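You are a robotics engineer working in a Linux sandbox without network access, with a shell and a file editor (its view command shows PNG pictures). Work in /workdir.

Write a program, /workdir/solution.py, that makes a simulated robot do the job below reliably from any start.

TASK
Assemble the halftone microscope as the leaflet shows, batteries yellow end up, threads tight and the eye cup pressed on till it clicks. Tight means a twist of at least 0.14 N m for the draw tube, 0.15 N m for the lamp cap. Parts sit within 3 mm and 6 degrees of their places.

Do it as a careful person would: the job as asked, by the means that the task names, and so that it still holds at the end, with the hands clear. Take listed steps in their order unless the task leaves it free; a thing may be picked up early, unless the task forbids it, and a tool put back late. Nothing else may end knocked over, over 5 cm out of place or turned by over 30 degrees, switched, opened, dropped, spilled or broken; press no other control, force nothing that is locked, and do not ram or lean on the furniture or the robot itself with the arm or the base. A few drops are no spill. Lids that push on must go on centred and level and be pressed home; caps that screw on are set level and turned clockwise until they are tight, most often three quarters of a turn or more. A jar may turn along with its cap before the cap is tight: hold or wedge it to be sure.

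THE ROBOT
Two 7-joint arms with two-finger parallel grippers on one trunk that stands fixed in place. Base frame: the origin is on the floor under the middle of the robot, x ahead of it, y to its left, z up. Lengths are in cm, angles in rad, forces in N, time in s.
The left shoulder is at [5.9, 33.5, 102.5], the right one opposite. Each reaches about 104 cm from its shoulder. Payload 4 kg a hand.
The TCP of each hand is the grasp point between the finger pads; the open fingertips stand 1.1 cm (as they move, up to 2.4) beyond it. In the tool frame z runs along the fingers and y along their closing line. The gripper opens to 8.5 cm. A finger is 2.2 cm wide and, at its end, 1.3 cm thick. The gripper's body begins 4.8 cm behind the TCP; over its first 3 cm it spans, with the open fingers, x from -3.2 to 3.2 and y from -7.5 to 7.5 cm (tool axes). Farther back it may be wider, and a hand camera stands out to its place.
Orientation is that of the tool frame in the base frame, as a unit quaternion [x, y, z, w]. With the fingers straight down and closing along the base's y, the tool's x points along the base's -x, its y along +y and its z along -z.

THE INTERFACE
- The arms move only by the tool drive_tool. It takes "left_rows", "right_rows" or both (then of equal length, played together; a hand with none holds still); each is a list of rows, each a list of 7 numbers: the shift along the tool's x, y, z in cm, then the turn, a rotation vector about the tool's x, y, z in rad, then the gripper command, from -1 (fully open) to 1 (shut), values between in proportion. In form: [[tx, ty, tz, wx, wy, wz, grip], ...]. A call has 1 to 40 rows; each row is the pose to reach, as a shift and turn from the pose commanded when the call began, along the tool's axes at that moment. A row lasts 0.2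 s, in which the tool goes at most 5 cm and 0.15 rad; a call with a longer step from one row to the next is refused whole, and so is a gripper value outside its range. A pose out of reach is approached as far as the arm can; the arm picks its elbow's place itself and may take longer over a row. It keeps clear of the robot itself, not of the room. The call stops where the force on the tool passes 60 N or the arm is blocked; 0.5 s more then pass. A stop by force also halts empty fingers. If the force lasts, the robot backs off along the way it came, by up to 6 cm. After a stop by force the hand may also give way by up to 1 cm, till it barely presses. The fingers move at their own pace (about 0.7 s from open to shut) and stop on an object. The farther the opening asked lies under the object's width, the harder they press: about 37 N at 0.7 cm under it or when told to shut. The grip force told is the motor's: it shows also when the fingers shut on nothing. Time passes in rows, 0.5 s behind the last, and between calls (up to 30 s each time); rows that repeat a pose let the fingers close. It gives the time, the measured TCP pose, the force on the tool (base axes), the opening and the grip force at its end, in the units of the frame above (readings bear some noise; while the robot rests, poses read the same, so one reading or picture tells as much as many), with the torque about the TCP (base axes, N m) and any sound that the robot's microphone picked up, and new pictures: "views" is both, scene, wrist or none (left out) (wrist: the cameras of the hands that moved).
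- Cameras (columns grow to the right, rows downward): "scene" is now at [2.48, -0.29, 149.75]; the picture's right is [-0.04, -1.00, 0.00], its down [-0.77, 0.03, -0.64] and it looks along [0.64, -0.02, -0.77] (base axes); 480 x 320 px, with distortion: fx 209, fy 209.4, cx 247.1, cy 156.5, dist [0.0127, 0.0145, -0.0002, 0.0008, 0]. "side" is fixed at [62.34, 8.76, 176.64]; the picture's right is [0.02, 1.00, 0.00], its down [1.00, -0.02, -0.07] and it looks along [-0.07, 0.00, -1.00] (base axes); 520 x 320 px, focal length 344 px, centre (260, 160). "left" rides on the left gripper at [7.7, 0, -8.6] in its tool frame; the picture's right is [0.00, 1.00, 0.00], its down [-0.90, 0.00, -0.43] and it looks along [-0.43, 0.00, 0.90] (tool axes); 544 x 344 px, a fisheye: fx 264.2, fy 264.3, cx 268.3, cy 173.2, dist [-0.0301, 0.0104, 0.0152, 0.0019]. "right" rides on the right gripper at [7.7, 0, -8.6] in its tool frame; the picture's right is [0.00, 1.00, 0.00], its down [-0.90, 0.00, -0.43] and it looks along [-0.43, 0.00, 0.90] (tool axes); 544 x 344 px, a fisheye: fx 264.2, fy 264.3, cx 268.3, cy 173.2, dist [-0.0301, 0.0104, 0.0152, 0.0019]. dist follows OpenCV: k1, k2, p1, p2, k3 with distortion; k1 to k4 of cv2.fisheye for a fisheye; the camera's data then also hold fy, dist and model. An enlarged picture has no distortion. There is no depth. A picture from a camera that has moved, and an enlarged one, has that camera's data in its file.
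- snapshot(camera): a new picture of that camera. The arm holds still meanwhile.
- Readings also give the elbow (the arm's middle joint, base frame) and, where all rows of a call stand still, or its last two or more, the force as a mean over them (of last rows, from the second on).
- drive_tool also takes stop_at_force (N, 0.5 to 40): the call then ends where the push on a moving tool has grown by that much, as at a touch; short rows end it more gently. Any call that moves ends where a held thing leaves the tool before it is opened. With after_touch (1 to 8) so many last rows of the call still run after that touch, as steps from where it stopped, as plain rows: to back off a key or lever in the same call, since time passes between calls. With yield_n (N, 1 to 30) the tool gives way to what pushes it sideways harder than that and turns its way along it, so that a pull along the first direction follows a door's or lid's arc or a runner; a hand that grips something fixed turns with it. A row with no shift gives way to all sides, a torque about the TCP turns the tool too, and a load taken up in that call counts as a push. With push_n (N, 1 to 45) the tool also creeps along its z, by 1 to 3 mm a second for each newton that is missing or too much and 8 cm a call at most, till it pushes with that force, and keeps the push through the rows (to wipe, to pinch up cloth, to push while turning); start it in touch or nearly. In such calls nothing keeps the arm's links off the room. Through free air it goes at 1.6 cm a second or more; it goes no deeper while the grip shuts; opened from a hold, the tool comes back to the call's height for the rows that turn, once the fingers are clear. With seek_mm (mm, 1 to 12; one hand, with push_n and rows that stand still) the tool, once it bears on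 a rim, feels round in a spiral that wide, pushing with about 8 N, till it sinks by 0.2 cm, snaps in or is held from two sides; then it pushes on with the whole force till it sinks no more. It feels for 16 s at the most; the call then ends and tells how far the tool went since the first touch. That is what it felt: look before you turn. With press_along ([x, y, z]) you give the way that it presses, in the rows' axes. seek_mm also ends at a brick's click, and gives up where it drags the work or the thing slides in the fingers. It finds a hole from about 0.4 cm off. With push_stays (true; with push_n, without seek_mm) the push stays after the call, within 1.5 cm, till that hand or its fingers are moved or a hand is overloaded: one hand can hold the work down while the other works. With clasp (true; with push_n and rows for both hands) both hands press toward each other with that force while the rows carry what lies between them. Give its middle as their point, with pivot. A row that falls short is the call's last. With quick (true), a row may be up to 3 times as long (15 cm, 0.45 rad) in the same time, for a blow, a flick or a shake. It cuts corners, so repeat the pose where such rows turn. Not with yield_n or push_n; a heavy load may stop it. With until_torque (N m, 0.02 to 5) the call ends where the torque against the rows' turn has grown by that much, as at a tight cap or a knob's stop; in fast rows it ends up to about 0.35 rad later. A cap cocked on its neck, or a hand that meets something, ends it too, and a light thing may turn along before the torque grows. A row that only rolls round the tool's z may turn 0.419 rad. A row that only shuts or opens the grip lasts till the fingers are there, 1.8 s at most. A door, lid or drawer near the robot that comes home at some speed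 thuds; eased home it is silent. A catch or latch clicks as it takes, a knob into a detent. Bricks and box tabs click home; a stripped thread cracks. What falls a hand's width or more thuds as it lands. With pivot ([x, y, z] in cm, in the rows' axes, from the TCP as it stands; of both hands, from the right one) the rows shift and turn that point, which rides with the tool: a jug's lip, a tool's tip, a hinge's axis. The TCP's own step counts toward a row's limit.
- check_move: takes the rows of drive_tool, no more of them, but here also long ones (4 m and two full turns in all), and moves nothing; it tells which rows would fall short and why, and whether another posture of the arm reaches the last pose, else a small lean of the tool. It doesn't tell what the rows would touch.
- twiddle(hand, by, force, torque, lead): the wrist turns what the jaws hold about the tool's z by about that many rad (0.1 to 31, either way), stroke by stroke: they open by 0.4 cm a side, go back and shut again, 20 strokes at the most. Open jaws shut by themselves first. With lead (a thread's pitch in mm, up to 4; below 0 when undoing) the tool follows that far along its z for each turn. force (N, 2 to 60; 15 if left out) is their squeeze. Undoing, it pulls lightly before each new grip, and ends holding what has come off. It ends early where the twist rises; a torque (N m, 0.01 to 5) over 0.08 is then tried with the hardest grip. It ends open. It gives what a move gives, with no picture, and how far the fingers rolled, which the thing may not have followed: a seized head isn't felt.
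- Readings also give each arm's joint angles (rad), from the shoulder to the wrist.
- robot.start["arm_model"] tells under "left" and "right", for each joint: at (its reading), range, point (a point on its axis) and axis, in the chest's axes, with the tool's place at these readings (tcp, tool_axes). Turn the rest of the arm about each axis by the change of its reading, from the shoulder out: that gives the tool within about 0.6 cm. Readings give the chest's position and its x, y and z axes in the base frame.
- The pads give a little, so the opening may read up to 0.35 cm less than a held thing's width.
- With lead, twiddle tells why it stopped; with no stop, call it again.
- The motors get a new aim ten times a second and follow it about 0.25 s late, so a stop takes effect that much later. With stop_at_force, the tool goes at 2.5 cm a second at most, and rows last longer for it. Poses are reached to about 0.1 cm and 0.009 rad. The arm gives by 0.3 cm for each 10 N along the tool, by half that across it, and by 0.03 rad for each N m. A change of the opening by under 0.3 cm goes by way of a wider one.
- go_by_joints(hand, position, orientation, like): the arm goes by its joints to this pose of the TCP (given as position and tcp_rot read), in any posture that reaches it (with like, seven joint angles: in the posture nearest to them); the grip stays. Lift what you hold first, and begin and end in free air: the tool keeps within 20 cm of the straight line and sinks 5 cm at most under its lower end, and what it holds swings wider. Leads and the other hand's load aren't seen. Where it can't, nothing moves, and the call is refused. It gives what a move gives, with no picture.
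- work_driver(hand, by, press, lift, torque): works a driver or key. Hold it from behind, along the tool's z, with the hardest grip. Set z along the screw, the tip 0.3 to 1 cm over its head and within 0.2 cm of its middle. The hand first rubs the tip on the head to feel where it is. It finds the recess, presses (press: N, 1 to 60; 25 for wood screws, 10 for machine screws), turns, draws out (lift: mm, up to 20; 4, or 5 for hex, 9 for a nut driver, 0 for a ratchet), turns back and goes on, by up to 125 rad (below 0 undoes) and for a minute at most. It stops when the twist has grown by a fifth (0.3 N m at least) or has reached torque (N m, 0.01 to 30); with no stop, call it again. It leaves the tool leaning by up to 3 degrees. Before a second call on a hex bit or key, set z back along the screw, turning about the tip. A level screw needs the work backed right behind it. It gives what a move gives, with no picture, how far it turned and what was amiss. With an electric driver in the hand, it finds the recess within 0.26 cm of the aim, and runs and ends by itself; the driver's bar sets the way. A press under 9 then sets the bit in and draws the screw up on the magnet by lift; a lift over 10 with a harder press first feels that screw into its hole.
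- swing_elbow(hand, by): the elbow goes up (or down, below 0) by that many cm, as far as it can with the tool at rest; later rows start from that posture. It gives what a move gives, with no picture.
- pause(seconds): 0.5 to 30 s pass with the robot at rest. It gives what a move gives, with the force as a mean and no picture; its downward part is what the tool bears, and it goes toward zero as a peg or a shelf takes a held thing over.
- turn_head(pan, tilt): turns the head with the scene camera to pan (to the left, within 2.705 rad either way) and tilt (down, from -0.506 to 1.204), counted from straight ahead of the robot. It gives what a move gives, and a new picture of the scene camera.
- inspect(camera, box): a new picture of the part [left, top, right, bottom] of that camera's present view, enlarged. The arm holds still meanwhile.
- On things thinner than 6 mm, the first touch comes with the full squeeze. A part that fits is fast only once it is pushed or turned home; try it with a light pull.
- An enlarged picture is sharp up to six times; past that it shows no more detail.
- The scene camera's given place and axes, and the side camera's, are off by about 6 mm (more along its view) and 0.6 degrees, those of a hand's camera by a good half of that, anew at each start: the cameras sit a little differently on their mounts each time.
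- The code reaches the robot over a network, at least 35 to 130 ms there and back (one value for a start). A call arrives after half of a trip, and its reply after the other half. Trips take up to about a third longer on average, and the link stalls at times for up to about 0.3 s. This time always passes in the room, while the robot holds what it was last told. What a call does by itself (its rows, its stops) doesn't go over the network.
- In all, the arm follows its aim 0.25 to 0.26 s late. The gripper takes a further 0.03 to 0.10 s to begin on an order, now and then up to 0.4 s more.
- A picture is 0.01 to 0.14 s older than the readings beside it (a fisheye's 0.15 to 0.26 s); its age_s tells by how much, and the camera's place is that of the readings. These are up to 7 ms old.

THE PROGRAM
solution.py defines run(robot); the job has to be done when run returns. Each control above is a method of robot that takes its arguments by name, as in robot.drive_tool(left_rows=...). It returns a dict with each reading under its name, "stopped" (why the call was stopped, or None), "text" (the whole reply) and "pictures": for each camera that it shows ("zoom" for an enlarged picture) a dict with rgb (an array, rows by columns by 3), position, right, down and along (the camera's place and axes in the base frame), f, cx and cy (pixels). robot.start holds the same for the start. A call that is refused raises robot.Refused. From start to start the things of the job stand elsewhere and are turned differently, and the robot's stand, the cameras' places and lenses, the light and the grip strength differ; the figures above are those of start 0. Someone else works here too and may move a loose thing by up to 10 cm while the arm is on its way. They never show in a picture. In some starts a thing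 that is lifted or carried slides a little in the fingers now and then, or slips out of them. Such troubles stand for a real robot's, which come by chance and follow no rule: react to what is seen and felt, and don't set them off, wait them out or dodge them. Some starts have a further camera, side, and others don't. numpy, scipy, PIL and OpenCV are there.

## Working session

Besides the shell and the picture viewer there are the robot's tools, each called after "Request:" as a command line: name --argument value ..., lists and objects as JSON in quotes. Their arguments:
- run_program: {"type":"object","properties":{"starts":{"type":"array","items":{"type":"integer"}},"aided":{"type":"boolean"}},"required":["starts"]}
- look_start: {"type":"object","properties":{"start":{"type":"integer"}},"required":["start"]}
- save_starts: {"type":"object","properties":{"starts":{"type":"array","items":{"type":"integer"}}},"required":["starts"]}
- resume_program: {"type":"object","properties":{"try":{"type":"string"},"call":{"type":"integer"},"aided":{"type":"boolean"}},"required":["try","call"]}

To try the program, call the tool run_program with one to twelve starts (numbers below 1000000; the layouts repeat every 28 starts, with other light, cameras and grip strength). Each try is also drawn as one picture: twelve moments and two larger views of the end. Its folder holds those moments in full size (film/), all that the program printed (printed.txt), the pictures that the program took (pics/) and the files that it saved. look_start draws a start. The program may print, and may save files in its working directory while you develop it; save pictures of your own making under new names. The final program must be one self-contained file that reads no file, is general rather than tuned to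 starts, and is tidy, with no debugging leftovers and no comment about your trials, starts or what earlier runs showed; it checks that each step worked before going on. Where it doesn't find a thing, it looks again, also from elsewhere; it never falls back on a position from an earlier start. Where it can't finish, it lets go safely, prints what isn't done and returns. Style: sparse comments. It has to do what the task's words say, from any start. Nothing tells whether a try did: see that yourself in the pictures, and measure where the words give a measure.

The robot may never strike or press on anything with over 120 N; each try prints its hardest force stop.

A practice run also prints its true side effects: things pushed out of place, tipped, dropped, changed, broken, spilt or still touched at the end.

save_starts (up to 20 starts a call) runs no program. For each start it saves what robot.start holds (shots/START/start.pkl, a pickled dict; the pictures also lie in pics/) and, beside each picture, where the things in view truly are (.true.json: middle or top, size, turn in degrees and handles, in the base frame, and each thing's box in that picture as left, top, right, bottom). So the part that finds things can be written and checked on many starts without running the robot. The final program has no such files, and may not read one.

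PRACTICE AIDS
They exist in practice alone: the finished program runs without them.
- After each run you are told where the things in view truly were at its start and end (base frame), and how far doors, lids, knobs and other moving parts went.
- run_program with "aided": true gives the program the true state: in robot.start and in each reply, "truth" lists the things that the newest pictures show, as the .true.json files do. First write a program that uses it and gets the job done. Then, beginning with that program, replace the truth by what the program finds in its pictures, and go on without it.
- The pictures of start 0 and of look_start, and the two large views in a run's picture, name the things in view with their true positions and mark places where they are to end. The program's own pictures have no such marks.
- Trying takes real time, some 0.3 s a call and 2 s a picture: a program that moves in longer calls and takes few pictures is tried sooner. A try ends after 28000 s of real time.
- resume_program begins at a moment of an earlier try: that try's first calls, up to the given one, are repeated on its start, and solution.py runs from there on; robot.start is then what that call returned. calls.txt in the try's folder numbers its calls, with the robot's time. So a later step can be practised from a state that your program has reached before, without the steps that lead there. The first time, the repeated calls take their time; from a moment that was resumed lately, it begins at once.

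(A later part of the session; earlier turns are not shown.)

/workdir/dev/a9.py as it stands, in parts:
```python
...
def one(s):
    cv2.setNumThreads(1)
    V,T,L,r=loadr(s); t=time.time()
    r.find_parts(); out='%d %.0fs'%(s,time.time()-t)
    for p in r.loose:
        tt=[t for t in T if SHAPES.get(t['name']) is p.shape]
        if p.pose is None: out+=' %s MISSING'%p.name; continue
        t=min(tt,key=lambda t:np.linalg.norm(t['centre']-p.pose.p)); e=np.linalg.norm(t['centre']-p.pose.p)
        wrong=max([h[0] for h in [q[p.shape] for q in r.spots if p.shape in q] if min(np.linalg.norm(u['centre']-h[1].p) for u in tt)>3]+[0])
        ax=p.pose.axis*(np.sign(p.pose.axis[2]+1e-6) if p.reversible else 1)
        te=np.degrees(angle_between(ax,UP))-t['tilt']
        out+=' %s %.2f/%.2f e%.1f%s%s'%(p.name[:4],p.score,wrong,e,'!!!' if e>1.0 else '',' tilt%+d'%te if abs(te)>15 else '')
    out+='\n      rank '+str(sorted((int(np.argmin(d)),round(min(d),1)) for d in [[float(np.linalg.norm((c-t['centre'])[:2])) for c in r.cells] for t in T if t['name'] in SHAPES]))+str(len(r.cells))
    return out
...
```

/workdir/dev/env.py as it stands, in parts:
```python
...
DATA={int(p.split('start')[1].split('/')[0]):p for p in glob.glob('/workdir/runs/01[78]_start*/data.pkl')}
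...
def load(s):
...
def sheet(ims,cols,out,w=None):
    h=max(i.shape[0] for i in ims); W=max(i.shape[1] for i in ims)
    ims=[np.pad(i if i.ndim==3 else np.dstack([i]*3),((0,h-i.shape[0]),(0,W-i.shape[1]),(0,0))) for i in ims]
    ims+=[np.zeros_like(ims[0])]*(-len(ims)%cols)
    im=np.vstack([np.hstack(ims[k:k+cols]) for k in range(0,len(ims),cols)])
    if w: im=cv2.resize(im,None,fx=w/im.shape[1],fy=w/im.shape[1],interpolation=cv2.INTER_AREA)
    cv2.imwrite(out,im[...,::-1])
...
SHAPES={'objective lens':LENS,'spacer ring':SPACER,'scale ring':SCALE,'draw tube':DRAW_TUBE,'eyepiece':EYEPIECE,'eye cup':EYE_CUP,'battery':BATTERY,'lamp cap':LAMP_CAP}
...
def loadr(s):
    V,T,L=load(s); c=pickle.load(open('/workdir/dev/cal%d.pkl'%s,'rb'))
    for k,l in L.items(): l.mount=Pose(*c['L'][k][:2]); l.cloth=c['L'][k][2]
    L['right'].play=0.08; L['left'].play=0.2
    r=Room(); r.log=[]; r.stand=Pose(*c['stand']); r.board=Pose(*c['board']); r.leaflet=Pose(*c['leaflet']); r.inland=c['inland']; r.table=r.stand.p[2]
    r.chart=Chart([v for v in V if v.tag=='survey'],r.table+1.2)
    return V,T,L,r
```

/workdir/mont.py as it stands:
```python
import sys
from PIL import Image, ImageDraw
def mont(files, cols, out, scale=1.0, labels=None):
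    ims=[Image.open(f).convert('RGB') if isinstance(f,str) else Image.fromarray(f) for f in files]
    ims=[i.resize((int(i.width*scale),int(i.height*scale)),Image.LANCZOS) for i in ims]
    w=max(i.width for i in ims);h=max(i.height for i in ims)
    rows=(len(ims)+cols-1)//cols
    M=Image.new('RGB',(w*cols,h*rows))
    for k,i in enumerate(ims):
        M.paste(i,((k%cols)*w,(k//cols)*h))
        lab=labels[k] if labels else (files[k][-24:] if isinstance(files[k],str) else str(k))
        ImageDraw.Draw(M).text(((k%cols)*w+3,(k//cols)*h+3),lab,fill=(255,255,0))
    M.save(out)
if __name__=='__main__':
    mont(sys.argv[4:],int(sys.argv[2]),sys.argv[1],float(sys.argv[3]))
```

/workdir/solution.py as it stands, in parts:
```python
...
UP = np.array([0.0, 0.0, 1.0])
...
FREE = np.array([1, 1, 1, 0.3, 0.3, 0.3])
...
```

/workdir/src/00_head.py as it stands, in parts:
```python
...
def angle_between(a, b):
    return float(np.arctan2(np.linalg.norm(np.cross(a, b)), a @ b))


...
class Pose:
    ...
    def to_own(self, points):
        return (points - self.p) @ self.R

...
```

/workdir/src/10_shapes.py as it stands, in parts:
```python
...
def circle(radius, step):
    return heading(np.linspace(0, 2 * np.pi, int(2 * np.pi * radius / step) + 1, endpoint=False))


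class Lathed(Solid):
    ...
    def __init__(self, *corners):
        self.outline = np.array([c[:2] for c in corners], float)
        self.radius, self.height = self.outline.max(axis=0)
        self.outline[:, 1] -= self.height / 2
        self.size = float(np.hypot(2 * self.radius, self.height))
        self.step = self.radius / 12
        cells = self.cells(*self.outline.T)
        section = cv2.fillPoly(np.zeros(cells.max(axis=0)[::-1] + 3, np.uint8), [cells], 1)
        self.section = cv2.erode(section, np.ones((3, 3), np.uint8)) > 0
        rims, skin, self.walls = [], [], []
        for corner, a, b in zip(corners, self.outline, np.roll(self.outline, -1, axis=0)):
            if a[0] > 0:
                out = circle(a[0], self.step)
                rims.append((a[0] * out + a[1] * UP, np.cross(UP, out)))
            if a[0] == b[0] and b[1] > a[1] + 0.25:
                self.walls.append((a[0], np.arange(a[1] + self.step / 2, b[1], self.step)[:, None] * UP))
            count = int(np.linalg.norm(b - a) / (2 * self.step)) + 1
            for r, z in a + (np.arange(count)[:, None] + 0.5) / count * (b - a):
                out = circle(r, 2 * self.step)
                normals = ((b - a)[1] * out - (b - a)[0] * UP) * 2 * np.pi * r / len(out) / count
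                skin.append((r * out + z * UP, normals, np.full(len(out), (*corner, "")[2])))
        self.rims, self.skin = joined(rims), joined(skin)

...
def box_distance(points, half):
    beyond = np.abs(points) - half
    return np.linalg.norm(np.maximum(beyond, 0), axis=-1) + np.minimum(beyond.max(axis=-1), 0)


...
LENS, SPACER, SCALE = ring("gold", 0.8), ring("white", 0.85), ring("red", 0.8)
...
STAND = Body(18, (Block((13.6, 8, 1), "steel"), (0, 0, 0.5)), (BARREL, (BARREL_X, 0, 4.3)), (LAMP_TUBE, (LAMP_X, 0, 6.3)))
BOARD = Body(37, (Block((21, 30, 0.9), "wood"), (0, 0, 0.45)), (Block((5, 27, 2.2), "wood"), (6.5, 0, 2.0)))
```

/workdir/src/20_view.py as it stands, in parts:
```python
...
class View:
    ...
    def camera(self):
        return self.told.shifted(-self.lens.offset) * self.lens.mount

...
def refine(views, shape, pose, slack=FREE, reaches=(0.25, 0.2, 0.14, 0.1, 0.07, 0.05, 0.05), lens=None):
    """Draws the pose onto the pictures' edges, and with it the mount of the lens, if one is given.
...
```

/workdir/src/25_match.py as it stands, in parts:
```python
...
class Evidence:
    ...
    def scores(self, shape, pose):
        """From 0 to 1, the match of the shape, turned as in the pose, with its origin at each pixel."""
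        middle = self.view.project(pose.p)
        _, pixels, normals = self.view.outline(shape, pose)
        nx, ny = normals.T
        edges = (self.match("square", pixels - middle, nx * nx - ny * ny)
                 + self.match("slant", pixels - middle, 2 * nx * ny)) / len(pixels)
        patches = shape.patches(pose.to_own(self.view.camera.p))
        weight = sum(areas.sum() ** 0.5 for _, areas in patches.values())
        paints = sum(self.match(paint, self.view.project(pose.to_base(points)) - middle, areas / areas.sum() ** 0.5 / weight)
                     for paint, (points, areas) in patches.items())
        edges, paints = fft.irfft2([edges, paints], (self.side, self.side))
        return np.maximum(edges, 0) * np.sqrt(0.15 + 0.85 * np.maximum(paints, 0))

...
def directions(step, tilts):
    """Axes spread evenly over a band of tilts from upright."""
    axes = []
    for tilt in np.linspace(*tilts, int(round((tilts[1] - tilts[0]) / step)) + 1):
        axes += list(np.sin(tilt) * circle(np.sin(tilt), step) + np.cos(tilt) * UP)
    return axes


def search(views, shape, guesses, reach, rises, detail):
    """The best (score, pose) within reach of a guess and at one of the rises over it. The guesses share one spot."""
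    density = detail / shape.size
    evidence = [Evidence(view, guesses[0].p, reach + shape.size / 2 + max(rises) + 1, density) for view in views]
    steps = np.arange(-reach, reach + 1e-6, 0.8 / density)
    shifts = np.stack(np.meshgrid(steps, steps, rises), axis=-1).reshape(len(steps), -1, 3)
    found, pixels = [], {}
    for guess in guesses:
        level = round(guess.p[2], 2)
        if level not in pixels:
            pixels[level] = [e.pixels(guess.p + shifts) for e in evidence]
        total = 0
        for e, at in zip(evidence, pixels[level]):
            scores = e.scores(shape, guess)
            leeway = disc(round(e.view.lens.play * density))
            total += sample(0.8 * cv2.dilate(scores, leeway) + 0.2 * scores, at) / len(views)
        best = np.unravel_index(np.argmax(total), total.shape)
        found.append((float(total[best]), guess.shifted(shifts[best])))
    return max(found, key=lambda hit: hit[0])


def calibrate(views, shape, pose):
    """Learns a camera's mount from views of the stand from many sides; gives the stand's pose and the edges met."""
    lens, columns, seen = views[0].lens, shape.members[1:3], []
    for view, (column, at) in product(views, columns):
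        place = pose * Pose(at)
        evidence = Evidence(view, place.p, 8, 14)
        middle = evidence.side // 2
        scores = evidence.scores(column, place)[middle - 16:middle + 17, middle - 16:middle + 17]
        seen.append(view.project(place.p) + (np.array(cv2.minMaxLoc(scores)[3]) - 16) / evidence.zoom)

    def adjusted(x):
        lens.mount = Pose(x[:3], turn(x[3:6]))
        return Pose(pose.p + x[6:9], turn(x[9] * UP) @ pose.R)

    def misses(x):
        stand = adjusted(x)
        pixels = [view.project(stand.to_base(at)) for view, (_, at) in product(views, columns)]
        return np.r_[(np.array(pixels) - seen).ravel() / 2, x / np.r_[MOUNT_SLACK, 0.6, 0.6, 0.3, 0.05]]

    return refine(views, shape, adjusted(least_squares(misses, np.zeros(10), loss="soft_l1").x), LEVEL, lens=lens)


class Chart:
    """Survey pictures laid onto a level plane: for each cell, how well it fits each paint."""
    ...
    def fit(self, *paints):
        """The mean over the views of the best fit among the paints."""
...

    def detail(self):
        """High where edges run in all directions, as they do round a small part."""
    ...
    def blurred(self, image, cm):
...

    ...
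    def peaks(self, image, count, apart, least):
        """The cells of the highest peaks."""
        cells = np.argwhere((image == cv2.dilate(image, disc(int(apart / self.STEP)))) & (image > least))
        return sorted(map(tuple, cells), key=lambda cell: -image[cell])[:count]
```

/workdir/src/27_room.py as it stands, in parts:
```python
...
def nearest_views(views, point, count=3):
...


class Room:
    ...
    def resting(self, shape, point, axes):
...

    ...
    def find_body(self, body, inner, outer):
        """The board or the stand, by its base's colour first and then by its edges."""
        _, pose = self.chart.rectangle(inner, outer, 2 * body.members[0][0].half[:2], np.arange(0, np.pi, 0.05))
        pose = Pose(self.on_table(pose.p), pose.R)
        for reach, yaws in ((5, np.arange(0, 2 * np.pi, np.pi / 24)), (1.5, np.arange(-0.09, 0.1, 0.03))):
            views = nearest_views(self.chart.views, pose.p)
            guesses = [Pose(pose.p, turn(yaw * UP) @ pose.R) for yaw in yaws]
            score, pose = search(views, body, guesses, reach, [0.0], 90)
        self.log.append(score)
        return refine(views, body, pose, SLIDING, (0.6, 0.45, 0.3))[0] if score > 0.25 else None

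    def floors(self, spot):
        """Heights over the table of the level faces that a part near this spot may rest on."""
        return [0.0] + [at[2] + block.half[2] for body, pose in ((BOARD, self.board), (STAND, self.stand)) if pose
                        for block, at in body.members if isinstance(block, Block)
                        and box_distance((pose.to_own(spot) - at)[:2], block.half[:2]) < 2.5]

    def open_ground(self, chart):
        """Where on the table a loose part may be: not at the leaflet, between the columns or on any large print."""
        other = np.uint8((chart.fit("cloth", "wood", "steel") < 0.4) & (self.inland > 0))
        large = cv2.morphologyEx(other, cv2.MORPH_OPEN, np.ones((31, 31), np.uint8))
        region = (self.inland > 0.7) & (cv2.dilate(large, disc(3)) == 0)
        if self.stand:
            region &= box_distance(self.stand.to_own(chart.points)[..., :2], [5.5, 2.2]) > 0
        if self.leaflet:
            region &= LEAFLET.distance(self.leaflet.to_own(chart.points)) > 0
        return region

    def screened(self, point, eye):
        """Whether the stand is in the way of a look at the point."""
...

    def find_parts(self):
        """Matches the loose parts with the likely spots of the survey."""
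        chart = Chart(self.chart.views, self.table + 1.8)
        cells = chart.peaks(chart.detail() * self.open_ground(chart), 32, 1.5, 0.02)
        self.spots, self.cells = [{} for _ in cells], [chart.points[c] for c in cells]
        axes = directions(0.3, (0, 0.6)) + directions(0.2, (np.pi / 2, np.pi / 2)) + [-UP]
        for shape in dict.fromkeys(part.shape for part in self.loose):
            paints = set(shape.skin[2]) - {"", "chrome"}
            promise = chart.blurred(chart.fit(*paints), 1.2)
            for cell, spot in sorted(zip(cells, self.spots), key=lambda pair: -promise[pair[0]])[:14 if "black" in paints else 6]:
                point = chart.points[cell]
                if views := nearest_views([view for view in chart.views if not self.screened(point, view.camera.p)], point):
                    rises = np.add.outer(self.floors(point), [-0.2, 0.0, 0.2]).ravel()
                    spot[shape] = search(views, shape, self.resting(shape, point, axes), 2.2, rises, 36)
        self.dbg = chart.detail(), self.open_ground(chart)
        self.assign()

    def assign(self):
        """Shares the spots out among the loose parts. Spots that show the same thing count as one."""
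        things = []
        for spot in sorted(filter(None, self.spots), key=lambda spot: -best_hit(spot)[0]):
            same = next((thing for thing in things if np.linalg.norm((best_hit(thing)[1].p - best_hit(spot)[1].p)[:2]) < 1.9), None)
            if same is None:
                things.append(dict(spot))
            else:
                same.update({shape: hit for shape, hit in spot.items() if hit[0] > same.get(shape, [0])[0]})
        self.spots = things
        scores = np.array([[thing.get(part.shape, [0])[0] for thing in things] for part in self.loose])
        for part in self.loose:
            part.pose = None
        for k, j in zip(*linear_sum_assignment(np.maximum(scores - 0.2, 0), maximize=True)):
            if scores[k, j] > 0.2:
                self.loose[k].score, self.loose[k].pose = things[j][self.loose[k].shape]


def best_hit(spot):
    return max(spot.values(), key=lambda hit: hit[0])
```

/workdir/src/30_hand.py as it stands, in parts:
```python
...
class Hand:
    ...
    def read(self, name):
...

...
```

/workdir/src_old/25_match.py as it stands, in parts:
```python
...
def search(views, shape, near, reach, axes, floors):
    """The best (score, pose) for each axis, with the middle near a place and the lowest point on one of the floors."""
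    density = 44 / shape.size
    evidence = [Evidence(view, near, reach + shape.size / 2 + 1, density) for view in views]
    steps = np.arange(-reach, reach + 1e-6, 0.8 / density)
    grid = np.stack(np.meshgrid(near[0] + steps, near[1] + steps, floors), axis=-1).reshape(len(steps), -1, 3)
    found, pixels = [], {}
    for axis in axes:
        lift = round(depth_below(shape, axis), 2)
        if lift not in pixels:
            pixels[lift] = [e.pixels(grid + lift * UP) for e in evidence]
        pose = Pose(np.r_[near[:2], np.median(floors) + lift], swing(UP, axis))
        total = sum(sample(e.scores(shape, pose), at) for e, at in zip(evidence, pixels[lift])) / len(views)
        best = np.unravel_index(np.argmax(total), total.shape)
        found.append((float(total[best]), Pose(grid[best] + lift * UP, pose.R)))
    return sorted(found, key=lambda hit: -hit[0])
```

```bash
cd /workdir && python3 - <<'E'
s=open('/workdir/src/25_match.py').read()
s=s.replace("    return max(found, key=lambda hit: hit[0])\n\n\ndef calibrate","    return sorted(found, key=lambda hit: -hit[0])\n\n\ndef calibrate")
s=s.replace('"""The best (score, pose) within reach of a guess and at one of the rises over it. The guesses share one spot."""','"""For each guess at one spot, the best (score, pose) within reach and at one of the rises over it; best first."""')
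s=s.replace('''def calibrate(''','''def polish(views, shape, pose, slack=FREE):
    """The pose drawn onto the edges, with a score of how well it then fits."""
    pose, met = refine(views, shape, pose, slack)
    return (search(views, shape, [pose], 0, [0.0], 70)[0][0] + met) / 2, pose


def calibrate(''')
open('/workdir/src/25_match.py','w').write(s)
s=open('/workdir/src/27_room.py').read()
s=s.replace("search(views, body, guesses, reach, [0.0], 90)","search(views, body, guesses, reach, [0.0], 90)[0]")
a=s.index('    def find_parts(')
s=s[:a]+'''    def find_parts(self):
        """Matches the loose parts with the likely spots of the survey."""
        chart = Chart(self.chart.views, self.table + 1.8)
        cells = chart.peaks(chart.detail() * self.open_ground(chart), 32, 1.5, 0.02)
        axes = directions(0.3, (0, 0.6)) + directions(0.25, (np.pi / 2, np.pi / 2)) + [-UP]
        self.sightings, self.cells = [], [chart.points[c] for c in cells]
        for shape in self.loose_shapes():
            promise = chart.blurred(chart.fit(*shape.paints - {"chrome"}), 1.2)
            for cell in sorted(cells, key=lambda cell: -promise[cell])[:15 if "black" in shape.paints else 6]:
                point = chart.points[cell]
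                if views := nearest_views([view for view in chart.views if not self.screened(point, view.camera.p)], point):
                    guesses, rises = self.resting(shape, point, axes), self.floors(point, 0.2)
                    self.sightings.append((*search(views, shape, guesses, 3.0, rises, 36)[0], shape))
        self.assign()

    def loose_shapes(self):
        return list(dict.fromkeys(part.shape for part in self.loose))

    def assign(self):
        """Shares the things sighted out among the loose parts. Sightings at one place are of one thing."""
        things = []
        for score, pose, shape in sorted(self.sightings, key=lambda sighting: -sighting[0]):
            for place, radius, fits in things:
                if np.linalg.norm((pose.p - place)[:2]) < radius + 0.6 * shape.radius:
                    fits.setdefault(shape, (score, pose))
                    break
            else:
                things.append((pose.p, shape.radius, {shape: (score, pose)}))
        gains = np.array([[max(fits.get(part.shape, [0])[0] - 0.22, 0) for *_, fits in things] for part in self.loose])
        for part in self.loose:
            part.pose = None
        for k, j in zip(*linear_sum_assignment(gains, maximize=True)):
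            if gains[k, j]:
                self.loose[k].score, self.loose[k].pose = things[j][2][self.loose[k].shape]

    def identify(self, views, shape, spot):
        """The (score, pose, shape) of what close views show at the spot: this shape or one that looks like it."""
        found = []
        for other in self.loose_shapes():
            if other is shape or "black" in other.paints & shape.paints:
                guesses = self.resting(other, spot, directions(0.25, (0, np.pi)))
                found += [(*hit, other) for hit in search(views, other, guesses, 2.0, self.floors(spot, 0.1), 48)]
        found.sort(key=lambda sighting: -sighting[0])
        return max(((*polish(views, other, pose), other) for _, pose, other in found[:6]), key=lambda hit: hit[0])


'''
s=s.replace('''    def floors(self, spot):
        """Heights over the table of the level faces that a part near this spot may rest on."""
        return [0.0] + [at[2] + block.half[2] for body, pose in ((BOARD, self.board), (STAND, self.stand)) if pose
                        for block, at in body.members if isinstance(block, Block)
                        and box_distance((pose.to_own(spot) - at)[:2], block.half[:2]) < 2.5]
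''','''    def floors(self, spot, step):
        """Heights over the table at which a part near this spot may rest."""
        tops = [at[2] + block.half[2] for body, pose in ((BOARD, self.board), (STAND, self.stand)) if pose
                for block, at in body.members
                if isinstance(block, Block) and box_distance((pose.to_own(spot) - at)[:2], block.half[:2]) < 2.5]
        return np.add.outer([0.0, *tops], np.arange(-0.2, 0.21, step)).ravel()
''')
open('/workdir/src/27_room.py','w').write(s)
s=open('/workdir/src/10_shapes.py').read()
s=s.replace("        self.step = self.radius / 12\n","        self.step, self.paints = self.radius / 12, {c[2] for c in corners if len(c) > 2}\n")
open('/workdir/src/10_shapes.py','w').write(s)
s=open('/workdir/dev/a9.py').read()
s=s.replace("for h in [q[p.shape] for q in r.spots if p.shape in q] if","for h in r.sightings if h[2] is p.shape and")
s=s.replace("    out+='\\n      rank","    if 0: out+='\\n      rank")
open('/workdir/dev/a9.py','w').write(s)
E
cat > dev/a14.py <<'E'
exec(open('/workdir/dev/env.py').read())
import multiprocessing as mp
F=pickle.load(open('/workdir/dev/fits2.pkl','rb'))
def one(s):
    cv2.setNumThreads(1); out=[]
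    V,T,L,r=loadr(s); L['left'].mount=Pose(*F[s]['lmount']); L['left'].play=0.1; L['right'].play=0.05
    rng=np.random.default_rng(s)
    for t in F[s]['things']:
        w=[v for v in V if v.tag.endswith(t['name']) and np.linalg.norm(v.P-t['true'])<0.5]
        sh=SHAPES[t['name']]; res={}; t0=time.time()
        spot=t['true']+np.r_[rng.normal(0,0.4,2),0]
        sc,po,o=r.identify(w,sh,spot); ax=t['R'][:,2]
        ang=angle_between(po.axis,ax); ang=min(ang,np.pi-ang) if sh in (LENS,SPACER,SCALE) else ang
        t1=time.time()-t0
        # a wrong part looked for here
        oth=[k for k in SHAPES.values() if k is not sh and not ('black' in k.paints&sh.paints)]; k=oth[rng.integers(len(oth))]
        out.append((t['name'],s,t['side'],round(np.degrees(t['tilt'])),sc,o is sh,r.identify(w,k,spot)[0],np.linalg.norm(po.p-t['true']),np.degrees(ang),t1))
    return out
if __name__=='__main__':
    with mp.Pool(2) as p: R=sum(p.map(one,list(map(int,sys.argv[1:])) or sorted(DATA)),[])
    for n in SHAPES:
        A=[x for x in R if x[0]==n]; M=np.array([x[4:9] for x in A]); print(n,'min',M.min(0),'med',np.median(M,0),'max',M.max(0),'t %.1f'%np.mean([x[-1] for x in A]))
        for x in A:
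            if x[7]>0.25 or x[8]>5 or not x[5]: print('     ',x[1:4],np.array(x[4:9]))
E
OMP_NUM_THREADS=1 python3 dev/a9.py; OMP_NUM_THREADS=1 python3 dev/a14.py
```

```text
0 27s obje 0.56/0.28 e0.1 spac 0.71/0.31 e0.3 scal 0.79/0.20 e0.2 draw 0.47/0.26 e0.7 tilt-16 eyep 0.60/0.34 e0.3 eye  0.83/0.21 e0.1 firs 0.51/0.20 e0.3 seco 0.49/0.20 e0.3 lamp 0.58/0.49 e0.2
1 24s obje 0.53/0.31 e0.2 spac 0.75/0.36 e0.1 scal 0.67/0.22 e0.3 draw 0.59/0.27 e0.2 eyep 0.45/0.40 e0.1 eye  0.83/0.15 e0.2 firs 0.38/0.19 e0.1 seco 0.52/0.19 e0.2 lamp 0.57/0.38 e0.1
2 20s obje 0.62/0.28 e0.1 tilt+17 spac 0.84/0.36 e0.2 scal 0.82/0.33 e0.2 draw 0.49/0.34 e0.7 tilt-16 eyep 0.67/0.41 e0.2 eye  0.83/0.25 e0.1 firs 0.36/0.17 e0.2 seco 0.49/0.17 e0.2 lamp 0.53/0.49 e0.1
3 21s obje 0.67/0.27 e0.1 spac 0.84/0.37 e0.2 scal 0.79/0.17 e0.2 draw 0.58/0.30 e0.2 eyep 0.34/0.42 e0.1 eye  0.80/0.17 e0.0 firs 0.46/0.23 e0.1 seco 0.47/0.23 e0.0 lamp 0.58/0.43 e0.3
5 17s obje 0.70/0.18 e0.7 tilt+17 spac 0.87/0.47 e0.1 tilt+17 scal 0.71/0.17 e0.5 tilt+34 draw 0.45/0.42 e0.8 eyep 0.38/0.44 e1.1!!! eye  0.72/0.14 e0.8 firs 0.38/0.21 e0.7 seco 0.37/0.21 e0.1 lamp 0.62/0.43 e0.1
7 19s obje 0.65/0.30 e0.2 tilt+17 spac 0.79/0.35 e0.2 scal 0.83/0.35 e0.2 draw 0.57/0.30 e0.2 eyep 0.62/0.43 e0.1 eye  0.74/0.21 e0.2 firs 0.37/0.20 e0.7 tilt+17 seco 0.35/0.20 e0.2 lamp 0.58/0.47 e0.4 tilt+17
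8 20s obje 0.69/0.27 e0.2 spac 0.71/0.42 e0.3 scal 0.79/0.23 e0.2 draw 0.60/0.48 e0.2 eyep 0.41/0.45 e0.2 eye  0.83/0.18 e0.2 firs 0.43/0.17 e0.1 seco 0.51/0.17 e0.1 lamp 0.64/0.41 e0.3
9 18s obje 0.54/0.28 e0.1 spac 0.84/0.43 e0.1 scal 0.66/0.33 e0.2 draw 0.70/0.38 e0.5 tilt+17 eyep 0.54/0.54 e0.6 tilt+17 eye  0.83/0.21 e0.3 firs 0.53/0.19 e0.1 seco 0.51/0.19 e0.3 lamp 0.64/0.62 e0.2 tilt+17
11 19s obje 0.67/0.26 e0.2 spac 0.84/0.45 e0.1 scal 0.86/0.19 e0.2 draw 0.58/0.46 e0.3 eyep 0.48/0.49 e0.3 eye  0.82/0.23 e0.3 firs 0.50/0.21 e0.2 seco 0.48/0.21 e0.2 lamp 0.73/0.50 e0.1
13 21s obje 0.64/0.30 e0.1 tilt+17 spac 0.84/0.46 e0.1 scal 0.69/0.20 e0.1 draw 0.64/0.34 e0.1 eyep 0.36/0.48 e15.1!!! eye  0.79/0.18 e0.3 firs 0.39/0.17 e0.1 seco 0.48/0.17 e0.1 lamp 0.51/0.67 e0.5 tilt+34
14 16s obje 0.57/0.27 e0.2 tilt+17 spac 0.89/0.36 e0.4 tilt+17 scal 0.67/0.33 e0.2 draw 0.58/0.40 e0.3 eyep 0.42/0.51 e44.5!!! eye  0.84/0.15 e0.1 firs 0.38/0.17 e0.3 seco 0.55/0.17 e0.3 tilt+180 lamp 0.57/0.48 e0.5 tilt+17
15 17s obje 0.59/0.28 e0.1 tilt+17 spac 0.84/0.39 e0.1 scal 0.71/0.22 e0.0 draw 0.44/0.34 e0.1 eyep 0.64/0.45 e0.5 tilt+17 eye  0.82/0.24 e0.2 firs 0.40/0.24 e0.2 seco 0.48/0.24 e0.1 lamp 0.74/0.47 e0.2
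16 22s obje 0.64/0.28 e0.1 spac 0.83/0.41 e0.2 scal 0.90/0.24 e0.2 draw 0.51/0.41 e0.2 eyep 0.50/0.46 e0.6 tilt+17 eye  0.74/0.16 e0.1 firs 0.51/0.18 e0.2 seco 0.48/0.18 e0.3 lamp 0.66/0.43 e0.1
18 20s obje 0.65/0.30 e0.0 spac 0.81/0.40 e0.0 scal 0.73/0.23 e0.1 draw 0.57/0.27 e0.2 eyep 0.55/0.41 e0.6 tilt+17 eye  0.83/0.19 e0.2 firs 0.41/0.21 e0.2 tilt+180 seco 0.37/0.21 e0.2 lamp 0.55/0.47 e0.2
19 22s obje 0.70/0.18 e0.2 spac 0.80/0.37 e0.2 scal 0.77/0.21 e0.1 draw 0.55/0.29 e0.1 eyep 0.52/0.40 e0.3 eye  0.84/0.17 e0.1 firs 0.45/0.22 e0.2 seco 0.50/0.22 e0.3 tilt+180 lamp 0.57/0.59 e0.0
32 23s obje 0.63/0.30 e0.2 spac 0.77/0.34 e0.2 scal 0.70/0.24 e0.5 tilt+17 draw 0.44/0.44 e22.8!!! tilt+34 eyep 0.49/0.48 e0.2 eye  0.74/0.18 e0.7 firs 0.44/0.19 e0.2 seco 0.50/0.19 e0.1 lamp 0.49/0.49 e35.3!!!
objective lens min [0.581 1.    0.152 0.011 0.028] med [0.703 1.    0.252 0.067 0.181] max [0.79  1.    0.538 0.211 6.343] t 2.1
      (18, 'left', 0) [0.581 1.    0.232 0.054 6.343]
spacer ring min [0.567 1.    0.129 0.025 0.981] med [0.686 1.    0.298 0.061 1.446] max [0.746 1.    0.469 0.188 5.326] t 1.6
      (19, 'left', 0) [0.567 1.    0.412 0.188 5.326]
scale ring min [0.655 1.    0.148 0.011 0.034] med [0.774 1.    0.294 0.071 0.158] max [0.81  1.    0.552 0.149 0.587] t 1.8
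draw tube min [0.492 1.    0.19  0.013 0.196] med [0.577 1.    0.231 0.094 0.802] max [0.665 1.    0.375 0.18  2.79 ] t 3.3
eyepiece min [0.456 1.    0.119 0.028 0.086] med [0.596 1.    0.209 0.069 0.435] max [0.693 1.    0.355 0.177 1.607] t 3.3
eye cup min [0.627 1.    0.264 0.014 0.379] med [0.742 1.    0.358 0.064 0.698] max [0.792 1.    0.375 0.241 1.001] t 1.7
battery min [0.564 1.    0.112 0.018 0.009] med [0.708 1.    0.199 0.066 0.056] max [0.759 1.    0.271 0.217 3.008] t 1.7
lamp cap min [0.46  1.    0.136 0.037 0.361] med [0.565 1.    0.175 0.073 1.253] max [0.66  1.    0.278 0.299 1.972] t 2.8
      (8, 'left', 0) [0.552 1.    0.194 0.299 0.98 ]
      (19, 'left', 0) [0.545 1.    0.188 0.254 1.11 ]
```

```bash
cd /workdir && python3 - <<'E'
s=open('/workdir/src/25_match.py').read()
s=s.replace("np.sqrt(0.15 + 0.85 * np.maximum(paints, 0))","np.sqrt(0.05 + 0.95 * np.maximum(paints, 0))")
s=s.replace("return (search(views, shape, [pose], 0, [0.0], 70)[0][0] + met) / 2, pose","return np.cbrt(search(views, shape, [pose], 0, [0.0], 70)[0][0] ** 2 * met), pose")
open('/workdir/src/25_match.py','w').write(s)
E
cat > dev/a12.py <<'E'
exec(open('/workdir/dev/env.py').read())
ims=[]
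for s in map(int,sys.argv[1:]):
    V,T,L,r=loadr(s); r.find_parts(); c=Chart(r.chart.views,r.table+1.8); d=c.detail(); reg=r.open_ground(c)
    a=np.dstack([np.clip(d*6,0,1),reg*0.25,c.shown.sum(0)/8])
    for q in r.cells: k=((q[:2]-c.CORNER)/c.STEP).astype(int); a[k[0],k[1]]=1
    ims+=[cv2.resize((255*np.clip(x,0,1)[::-1,::-1]).astype(np.uint8),None,fx=2.5,fy=2.5)[120:] for x in (a,)]
    print(s,[(round(h[0],2),h[1].p.round(0).tolist()) for h in r.sightings if h[2] is EYEPIECE and h[0]>0.25],[t['centre'] for t in T if 'eyep' in t['name']])
sheet(ims,1,'v/a.png')
E
python3 dev/a12.py 32 14
```

```text
32 [(0.46, [77.0, -31.0, 76.0]), (0.47, [63.0, -18.0, 76.0]), (0.32, [57.0, -23.0, 76.0]), (0.29, [40.0, 39.0, 76.0]), (0.38, [60.0, -45.0, 77.0]), (0.37, [41.0, 0.0, 76.0])] [array([ 62.7, -18.2,  76. ])]
14 [(0.41, [65.0, -14.0, 76.0]), (0.42, [49.0, -25.0, 76.0]), (0.38, [74.0, 10.0, 75.0]), (0.48, [54.0, -23.0, 76.0]), (0.4, [42.0, -17.0, 75.0]), (0.4, [42.0, -20.0, 76.0]), (0.27, [40.0, 48.0, 76.0]), (0.25, [60.0, 28.0, 76.0]), (0.37, [41.0, 16.0, 75.0])] [array([74.2,  9.9, 75.4])]
```

View /workdir/v/a.png

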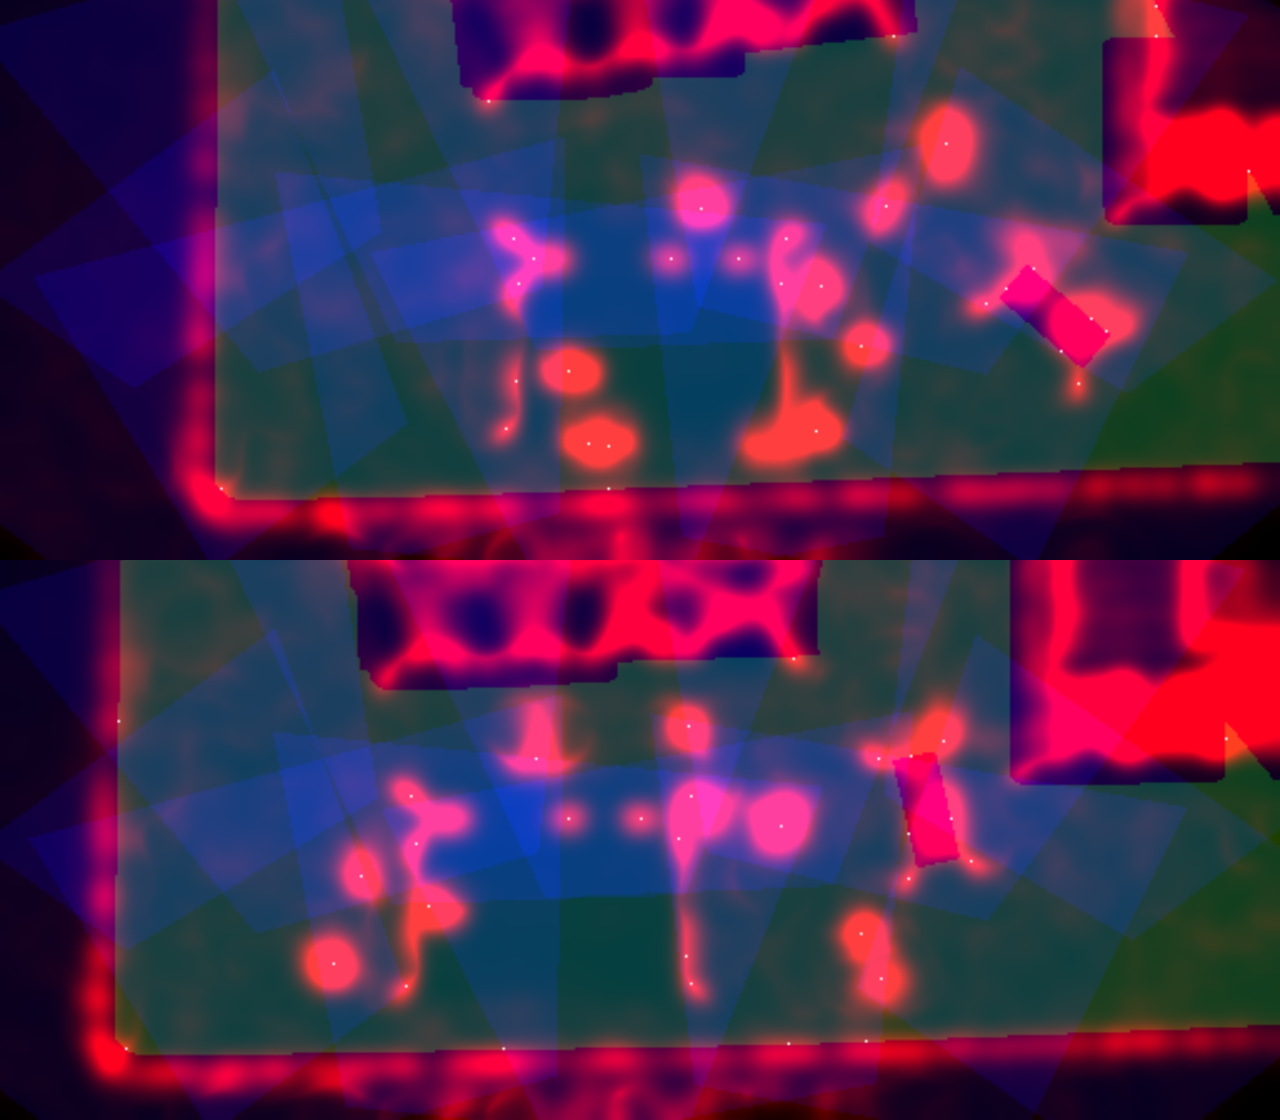

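```bash
cd /workdir && python3 - <<'E'
s=open('/workdir/src/25_match.py').read()
a=s.index('        """The cells of the highest peaks."""')
s=s[:a]+'''        """The highest cells, each that far from the others."""
        image, cells = image.copy(), []
        while len(cells) < count and image.max() > least:
            cells.append(np.unravel_index(image.argmax(), image.shape))
            cv2.circle(image, (int(cells[-1][1]), int(cells[-1][0])), int(apart / self.STEP), 0, -1)
        return cells

    def at(self, image, points):
        cells = np.rint((points[..., :2] - self.CORNER) / self.STEP).astype(int)
        return image[tuple(np.clip(cells, 0, np.array(self.CELLS) - 1).T)]


'''
open('/workdir/src/25_match.py','w').write(s)
s=open('/workdir/src/27_room.py').read()
s=s.replace("32, 1.5, 0.02)","40, 3.2, 0.03)").replace("(self.inland > 0.7)","(self.inland > 2)")
s=s.replace('''                    self.sightings.append((*search(views, shape, guesses, 3.0, rises, 36)[0], shape))
''','''                    score, pose = search(views, shape, guesses, 3.0, rises, 36)[0]
                    if chart.at(self.inland, pose.p) > 0.8:
                        self.sightings.append((score, pose, shape))
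''').replace("< radius + 0.6 * shape.radius:","< max(radius + 0.6 * shape.radius, 2.3):").replace('15 if "black" in shape.paints else 6','16 if "black" in shape.paints else 7')
open('/workdir/src/27_room.py','w').write(s)
E
OMP_NUM_THREADS=1 python3 dev/a9.py | cut -c1-230
cat > dev/a15.py <<'E'
exec(open('/workdir/dev/env.py').read())
V,T,L=load(2)
for v in V[:3]+V[12:14]: print(v.tag,v.f,v.centre,np.arctan((np.array([0,543])-v.centre[0])/v.f),np.arctan((np.array([0,543])-v.centre[1])/v.f),v.camera.p)
E
python3 dev/a15.py
```

```text
0 27s obje 0.52/0.25 e0.1 spac 0.71/0.27 e0.6 scal 0.79/0.15 e0.2 draw 0.45/0.25 e0.8 tilt-16 eyep 0.57/0.32 e0.3 eye  0.82/0.12 e0.1 firs 0.49/0.18 e0.3 seco 0.47/0.18 e0.3 lamp 0.57/0.46 e0.2
1 29s obje 0.50/0.26 e0.2 spac 0.74/0.36 e0.1 scal 0.66/0.20 e0.3 draw 0.58/0.50 e0.2 eyep 0.44/0.44 e40.1!!! tilt+17 eye  0.83/0.10 e0.2 firs 0.37/0.13 e0.1 seco 0.51/0.13 e0.2 lamp 0.56/0.45 e0.1
2 26s obje 0.59/0.24 e0.1 tilt+17 spac 0.83/0.36 e0.2 scal 0.81/0.16 e0.2 draw 0.50/0.31 e0.6 tilt-16 eyep 0.65/0.39 e0.5 tilt+17 eye  0.82/0.15 e0.1 firs 0.34/0.11 e0.2 seco 0.48/0.11 e0.2 lamp 0.53/0.46 e0.1
3 24s obje 0.66/0.23 e0.1 spac 0.83/0.34 e0.2 scal 0.78/0.15 e0.2 draw 0.60/0.27 e0.4 eyep 0.31/0.44 e1.0 tilt+34 eye  0.79/0.07 e0.1 firs 0.46/0.12 e0.0 seco 0.45/0.12 e0.1 lamp 0.57/0.46 e0.3
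5 24s obje 0.68/0.25 e0.7 tilt+17 spac 0.87/0.47 e0.1 tilt+17 scal 0.71/0.16 e0.5 tilt+34 draw 0.44/0.44 e53.5!!! eyep 0.36/0.42 e1.1!!! eye  0.75/0.00 e0.6 firs 0.40/0.12 e0.1 seco 0.36/0.12 e0.7 lamp 0.61/0.39 e0.1
7 28s obje 0.63/0.24 e0.2 tilt+17 spac 0.77/0.29 e0.2 scal 0.82/0.23 e0.2 draw 0.59/0.59 e43.8!!! tilt+180 eyep 0.59/0.42 e0.1 eye  0.73/0.12 e0.2 firs 0.36/0.13 e0.7 tilt+17 seco 0.34/0.13 e0.2 lamp 0.57/0.53 e0.4 tilt+17
8 24s obje 0.70/0.25 e0.2 spac 0.69/0.42 e0.3 scal 0.78/0.18 e0.2 draw 0.58/0.36 e0.2 eyep 0.40/0.42 e0.2 eye  0.82/0.10 e0.2 firs 0.42/0.14 e0.1 seco 0.50/0.14 e0.1 lamp 0.63/0.48 e0.1
9 23s obje 0.50/0.24 e0.1 spac 0.83/0.42 e0.1 scal 0.64/0.22 e0.2 draw 0.68/0.30 e0.3 tilt+17 eyep 0.53/0.50 e0.6 tilt+17 eye  0.82/0.13 e0.3 firs 0.52/0.10 e0.1 seco 0.49/0.10 e0.3 lamp 0.67/0.58 e0.3 tilt+17
11 27s obje 0.65/0.21 e0.2 spac 0.84/0.45 e0.1 scal 0.86/0.16 e0.2 draw 0.59/0.45 e0.3 eyep 0.46/0.47 e0.3 eye  0.82/0.10 e0.3 firs 0.46/0.14 e0.2 seco 0.48/0.14 e0.1 lamp 0.72/0.47 e0.1
13 23s obje 0.63/0.26 e0.1 spac 0.85/0.36 e0.1 scal 0.68/0.18 e0.1 draw 0.63/0.38 e0.5 tilt+17 eyep 0.34/0.46 e0.3 eye  0.78/0.11 e0.3 firs 0.47/0.12 e0.1 seco 0.38/0.12 e0.1 lamp 0.50/0.65 e0.5 tilt+34
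14 30s obje 0.54/0.26 e0.2 tilt+17 spac 0.88/0.36 e0.4 tilt+17 scal 0.65/0.22 e0.2 draw 0.57/0.38 e0.3 eyep 0.38/0.48 e0.3 eye  0.84/0.10 e0.1 firs 0.46/0.12 e0.3 seco 0.53/0.12 e0.3 tilt+180 lamp 0.56/0.46 e0.5 tilt+17
15 29s obje 0.57/0.24 e0.1 tilt+17 spac 0.83/0.39 e0.1 scal 0.71/0.14 e0.0 draw 0.43/0.32 e0.4 tilt+17 eyep 0.62/0.42 e0.5 tilt+17 eye  0.81/0.14 e0.2 firs 0.47/0.15 e0.1 seco 0.39/0.15 e0.2 lamp 0.73/0.46 e0.2
16 33s obje 0.62/0.24 e0.1 spac 0.82/0.40 e0.2 scal 0.90/0.18 e0.2 draw 0.53/0.32 e0.3 eyep 0.49/0.43 e0.5 tilt+17 eye  0.73/0.11 e0.1 firs 0.46/0.11 e0.3 seco 0.49/0.11 e0.2 lamp 0.65/0.46 e0.1
18 30s obje 0.65/0.26 e0.0 spac 0.80/0.40 e0.0 scal 0.72/0.16 e0.1 draw 0.57/0.24 e0.1 eyep 0.54/0.39 e0.6 tilt+17 eye  0.82/0.11 e0.2 firs 0.40/0.11 e0.2 tilt+180 seco 0.36/0.11 e0.3 lamp 0.54/0.45 e0.2
19 28s obje 0.69/0.24 e0.2 spac 0.79/0.37 e0.2 scal 0.76/0.15 e0.1 draw 0.58/0.58 e48.8!!! tilt+180 eyep 0.53/0.39 e0.5 tilt+17 eye  0.83/0.10 e0.1 firs 0.44/0.13 e0.2 seco 0.47/0.13 e0.1 lamp 0.56/0.56 e0.0
32 27s obje 0.60/0.25 e0.2 spac 0.76/0.25 e0.2 scal 0.70/0.17 e0.5 tilt+17 draw 0.57/0.32 e0.2 eyep 0.47/0.49 e0.2 eye  0.73/0.11 e0.7 firs 0.43/0.14 e0.2 seco 0.49/0.14 e0.1 lamp 0.44/0.48 e0.2
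survey 428.8 [269.5 422.7] [-0.561  0.568] [-0.778  0.274] [ 47.502 -40.637 111.894]
survey 430.7 [268.1 413.2] [-0.557  0.568] [-0.765  0.293] [ 45.572 -23.317 111.554]
survey 439.1 [268.2 418.2] [-0.548  0.559] [-0.761  0.277] [ 45.692  -5.717 112.124]
spacer ring 1277.2 [261.9 631.3] [-0.202  0.217] [-0.459 -0.069] [48.212 -5.417 96.974]
spacer ring 1293.6 [270.4 608.2] [-0.206  0.208] [-0.439 -0.05 ] [54.152  8.033 96.444]
```

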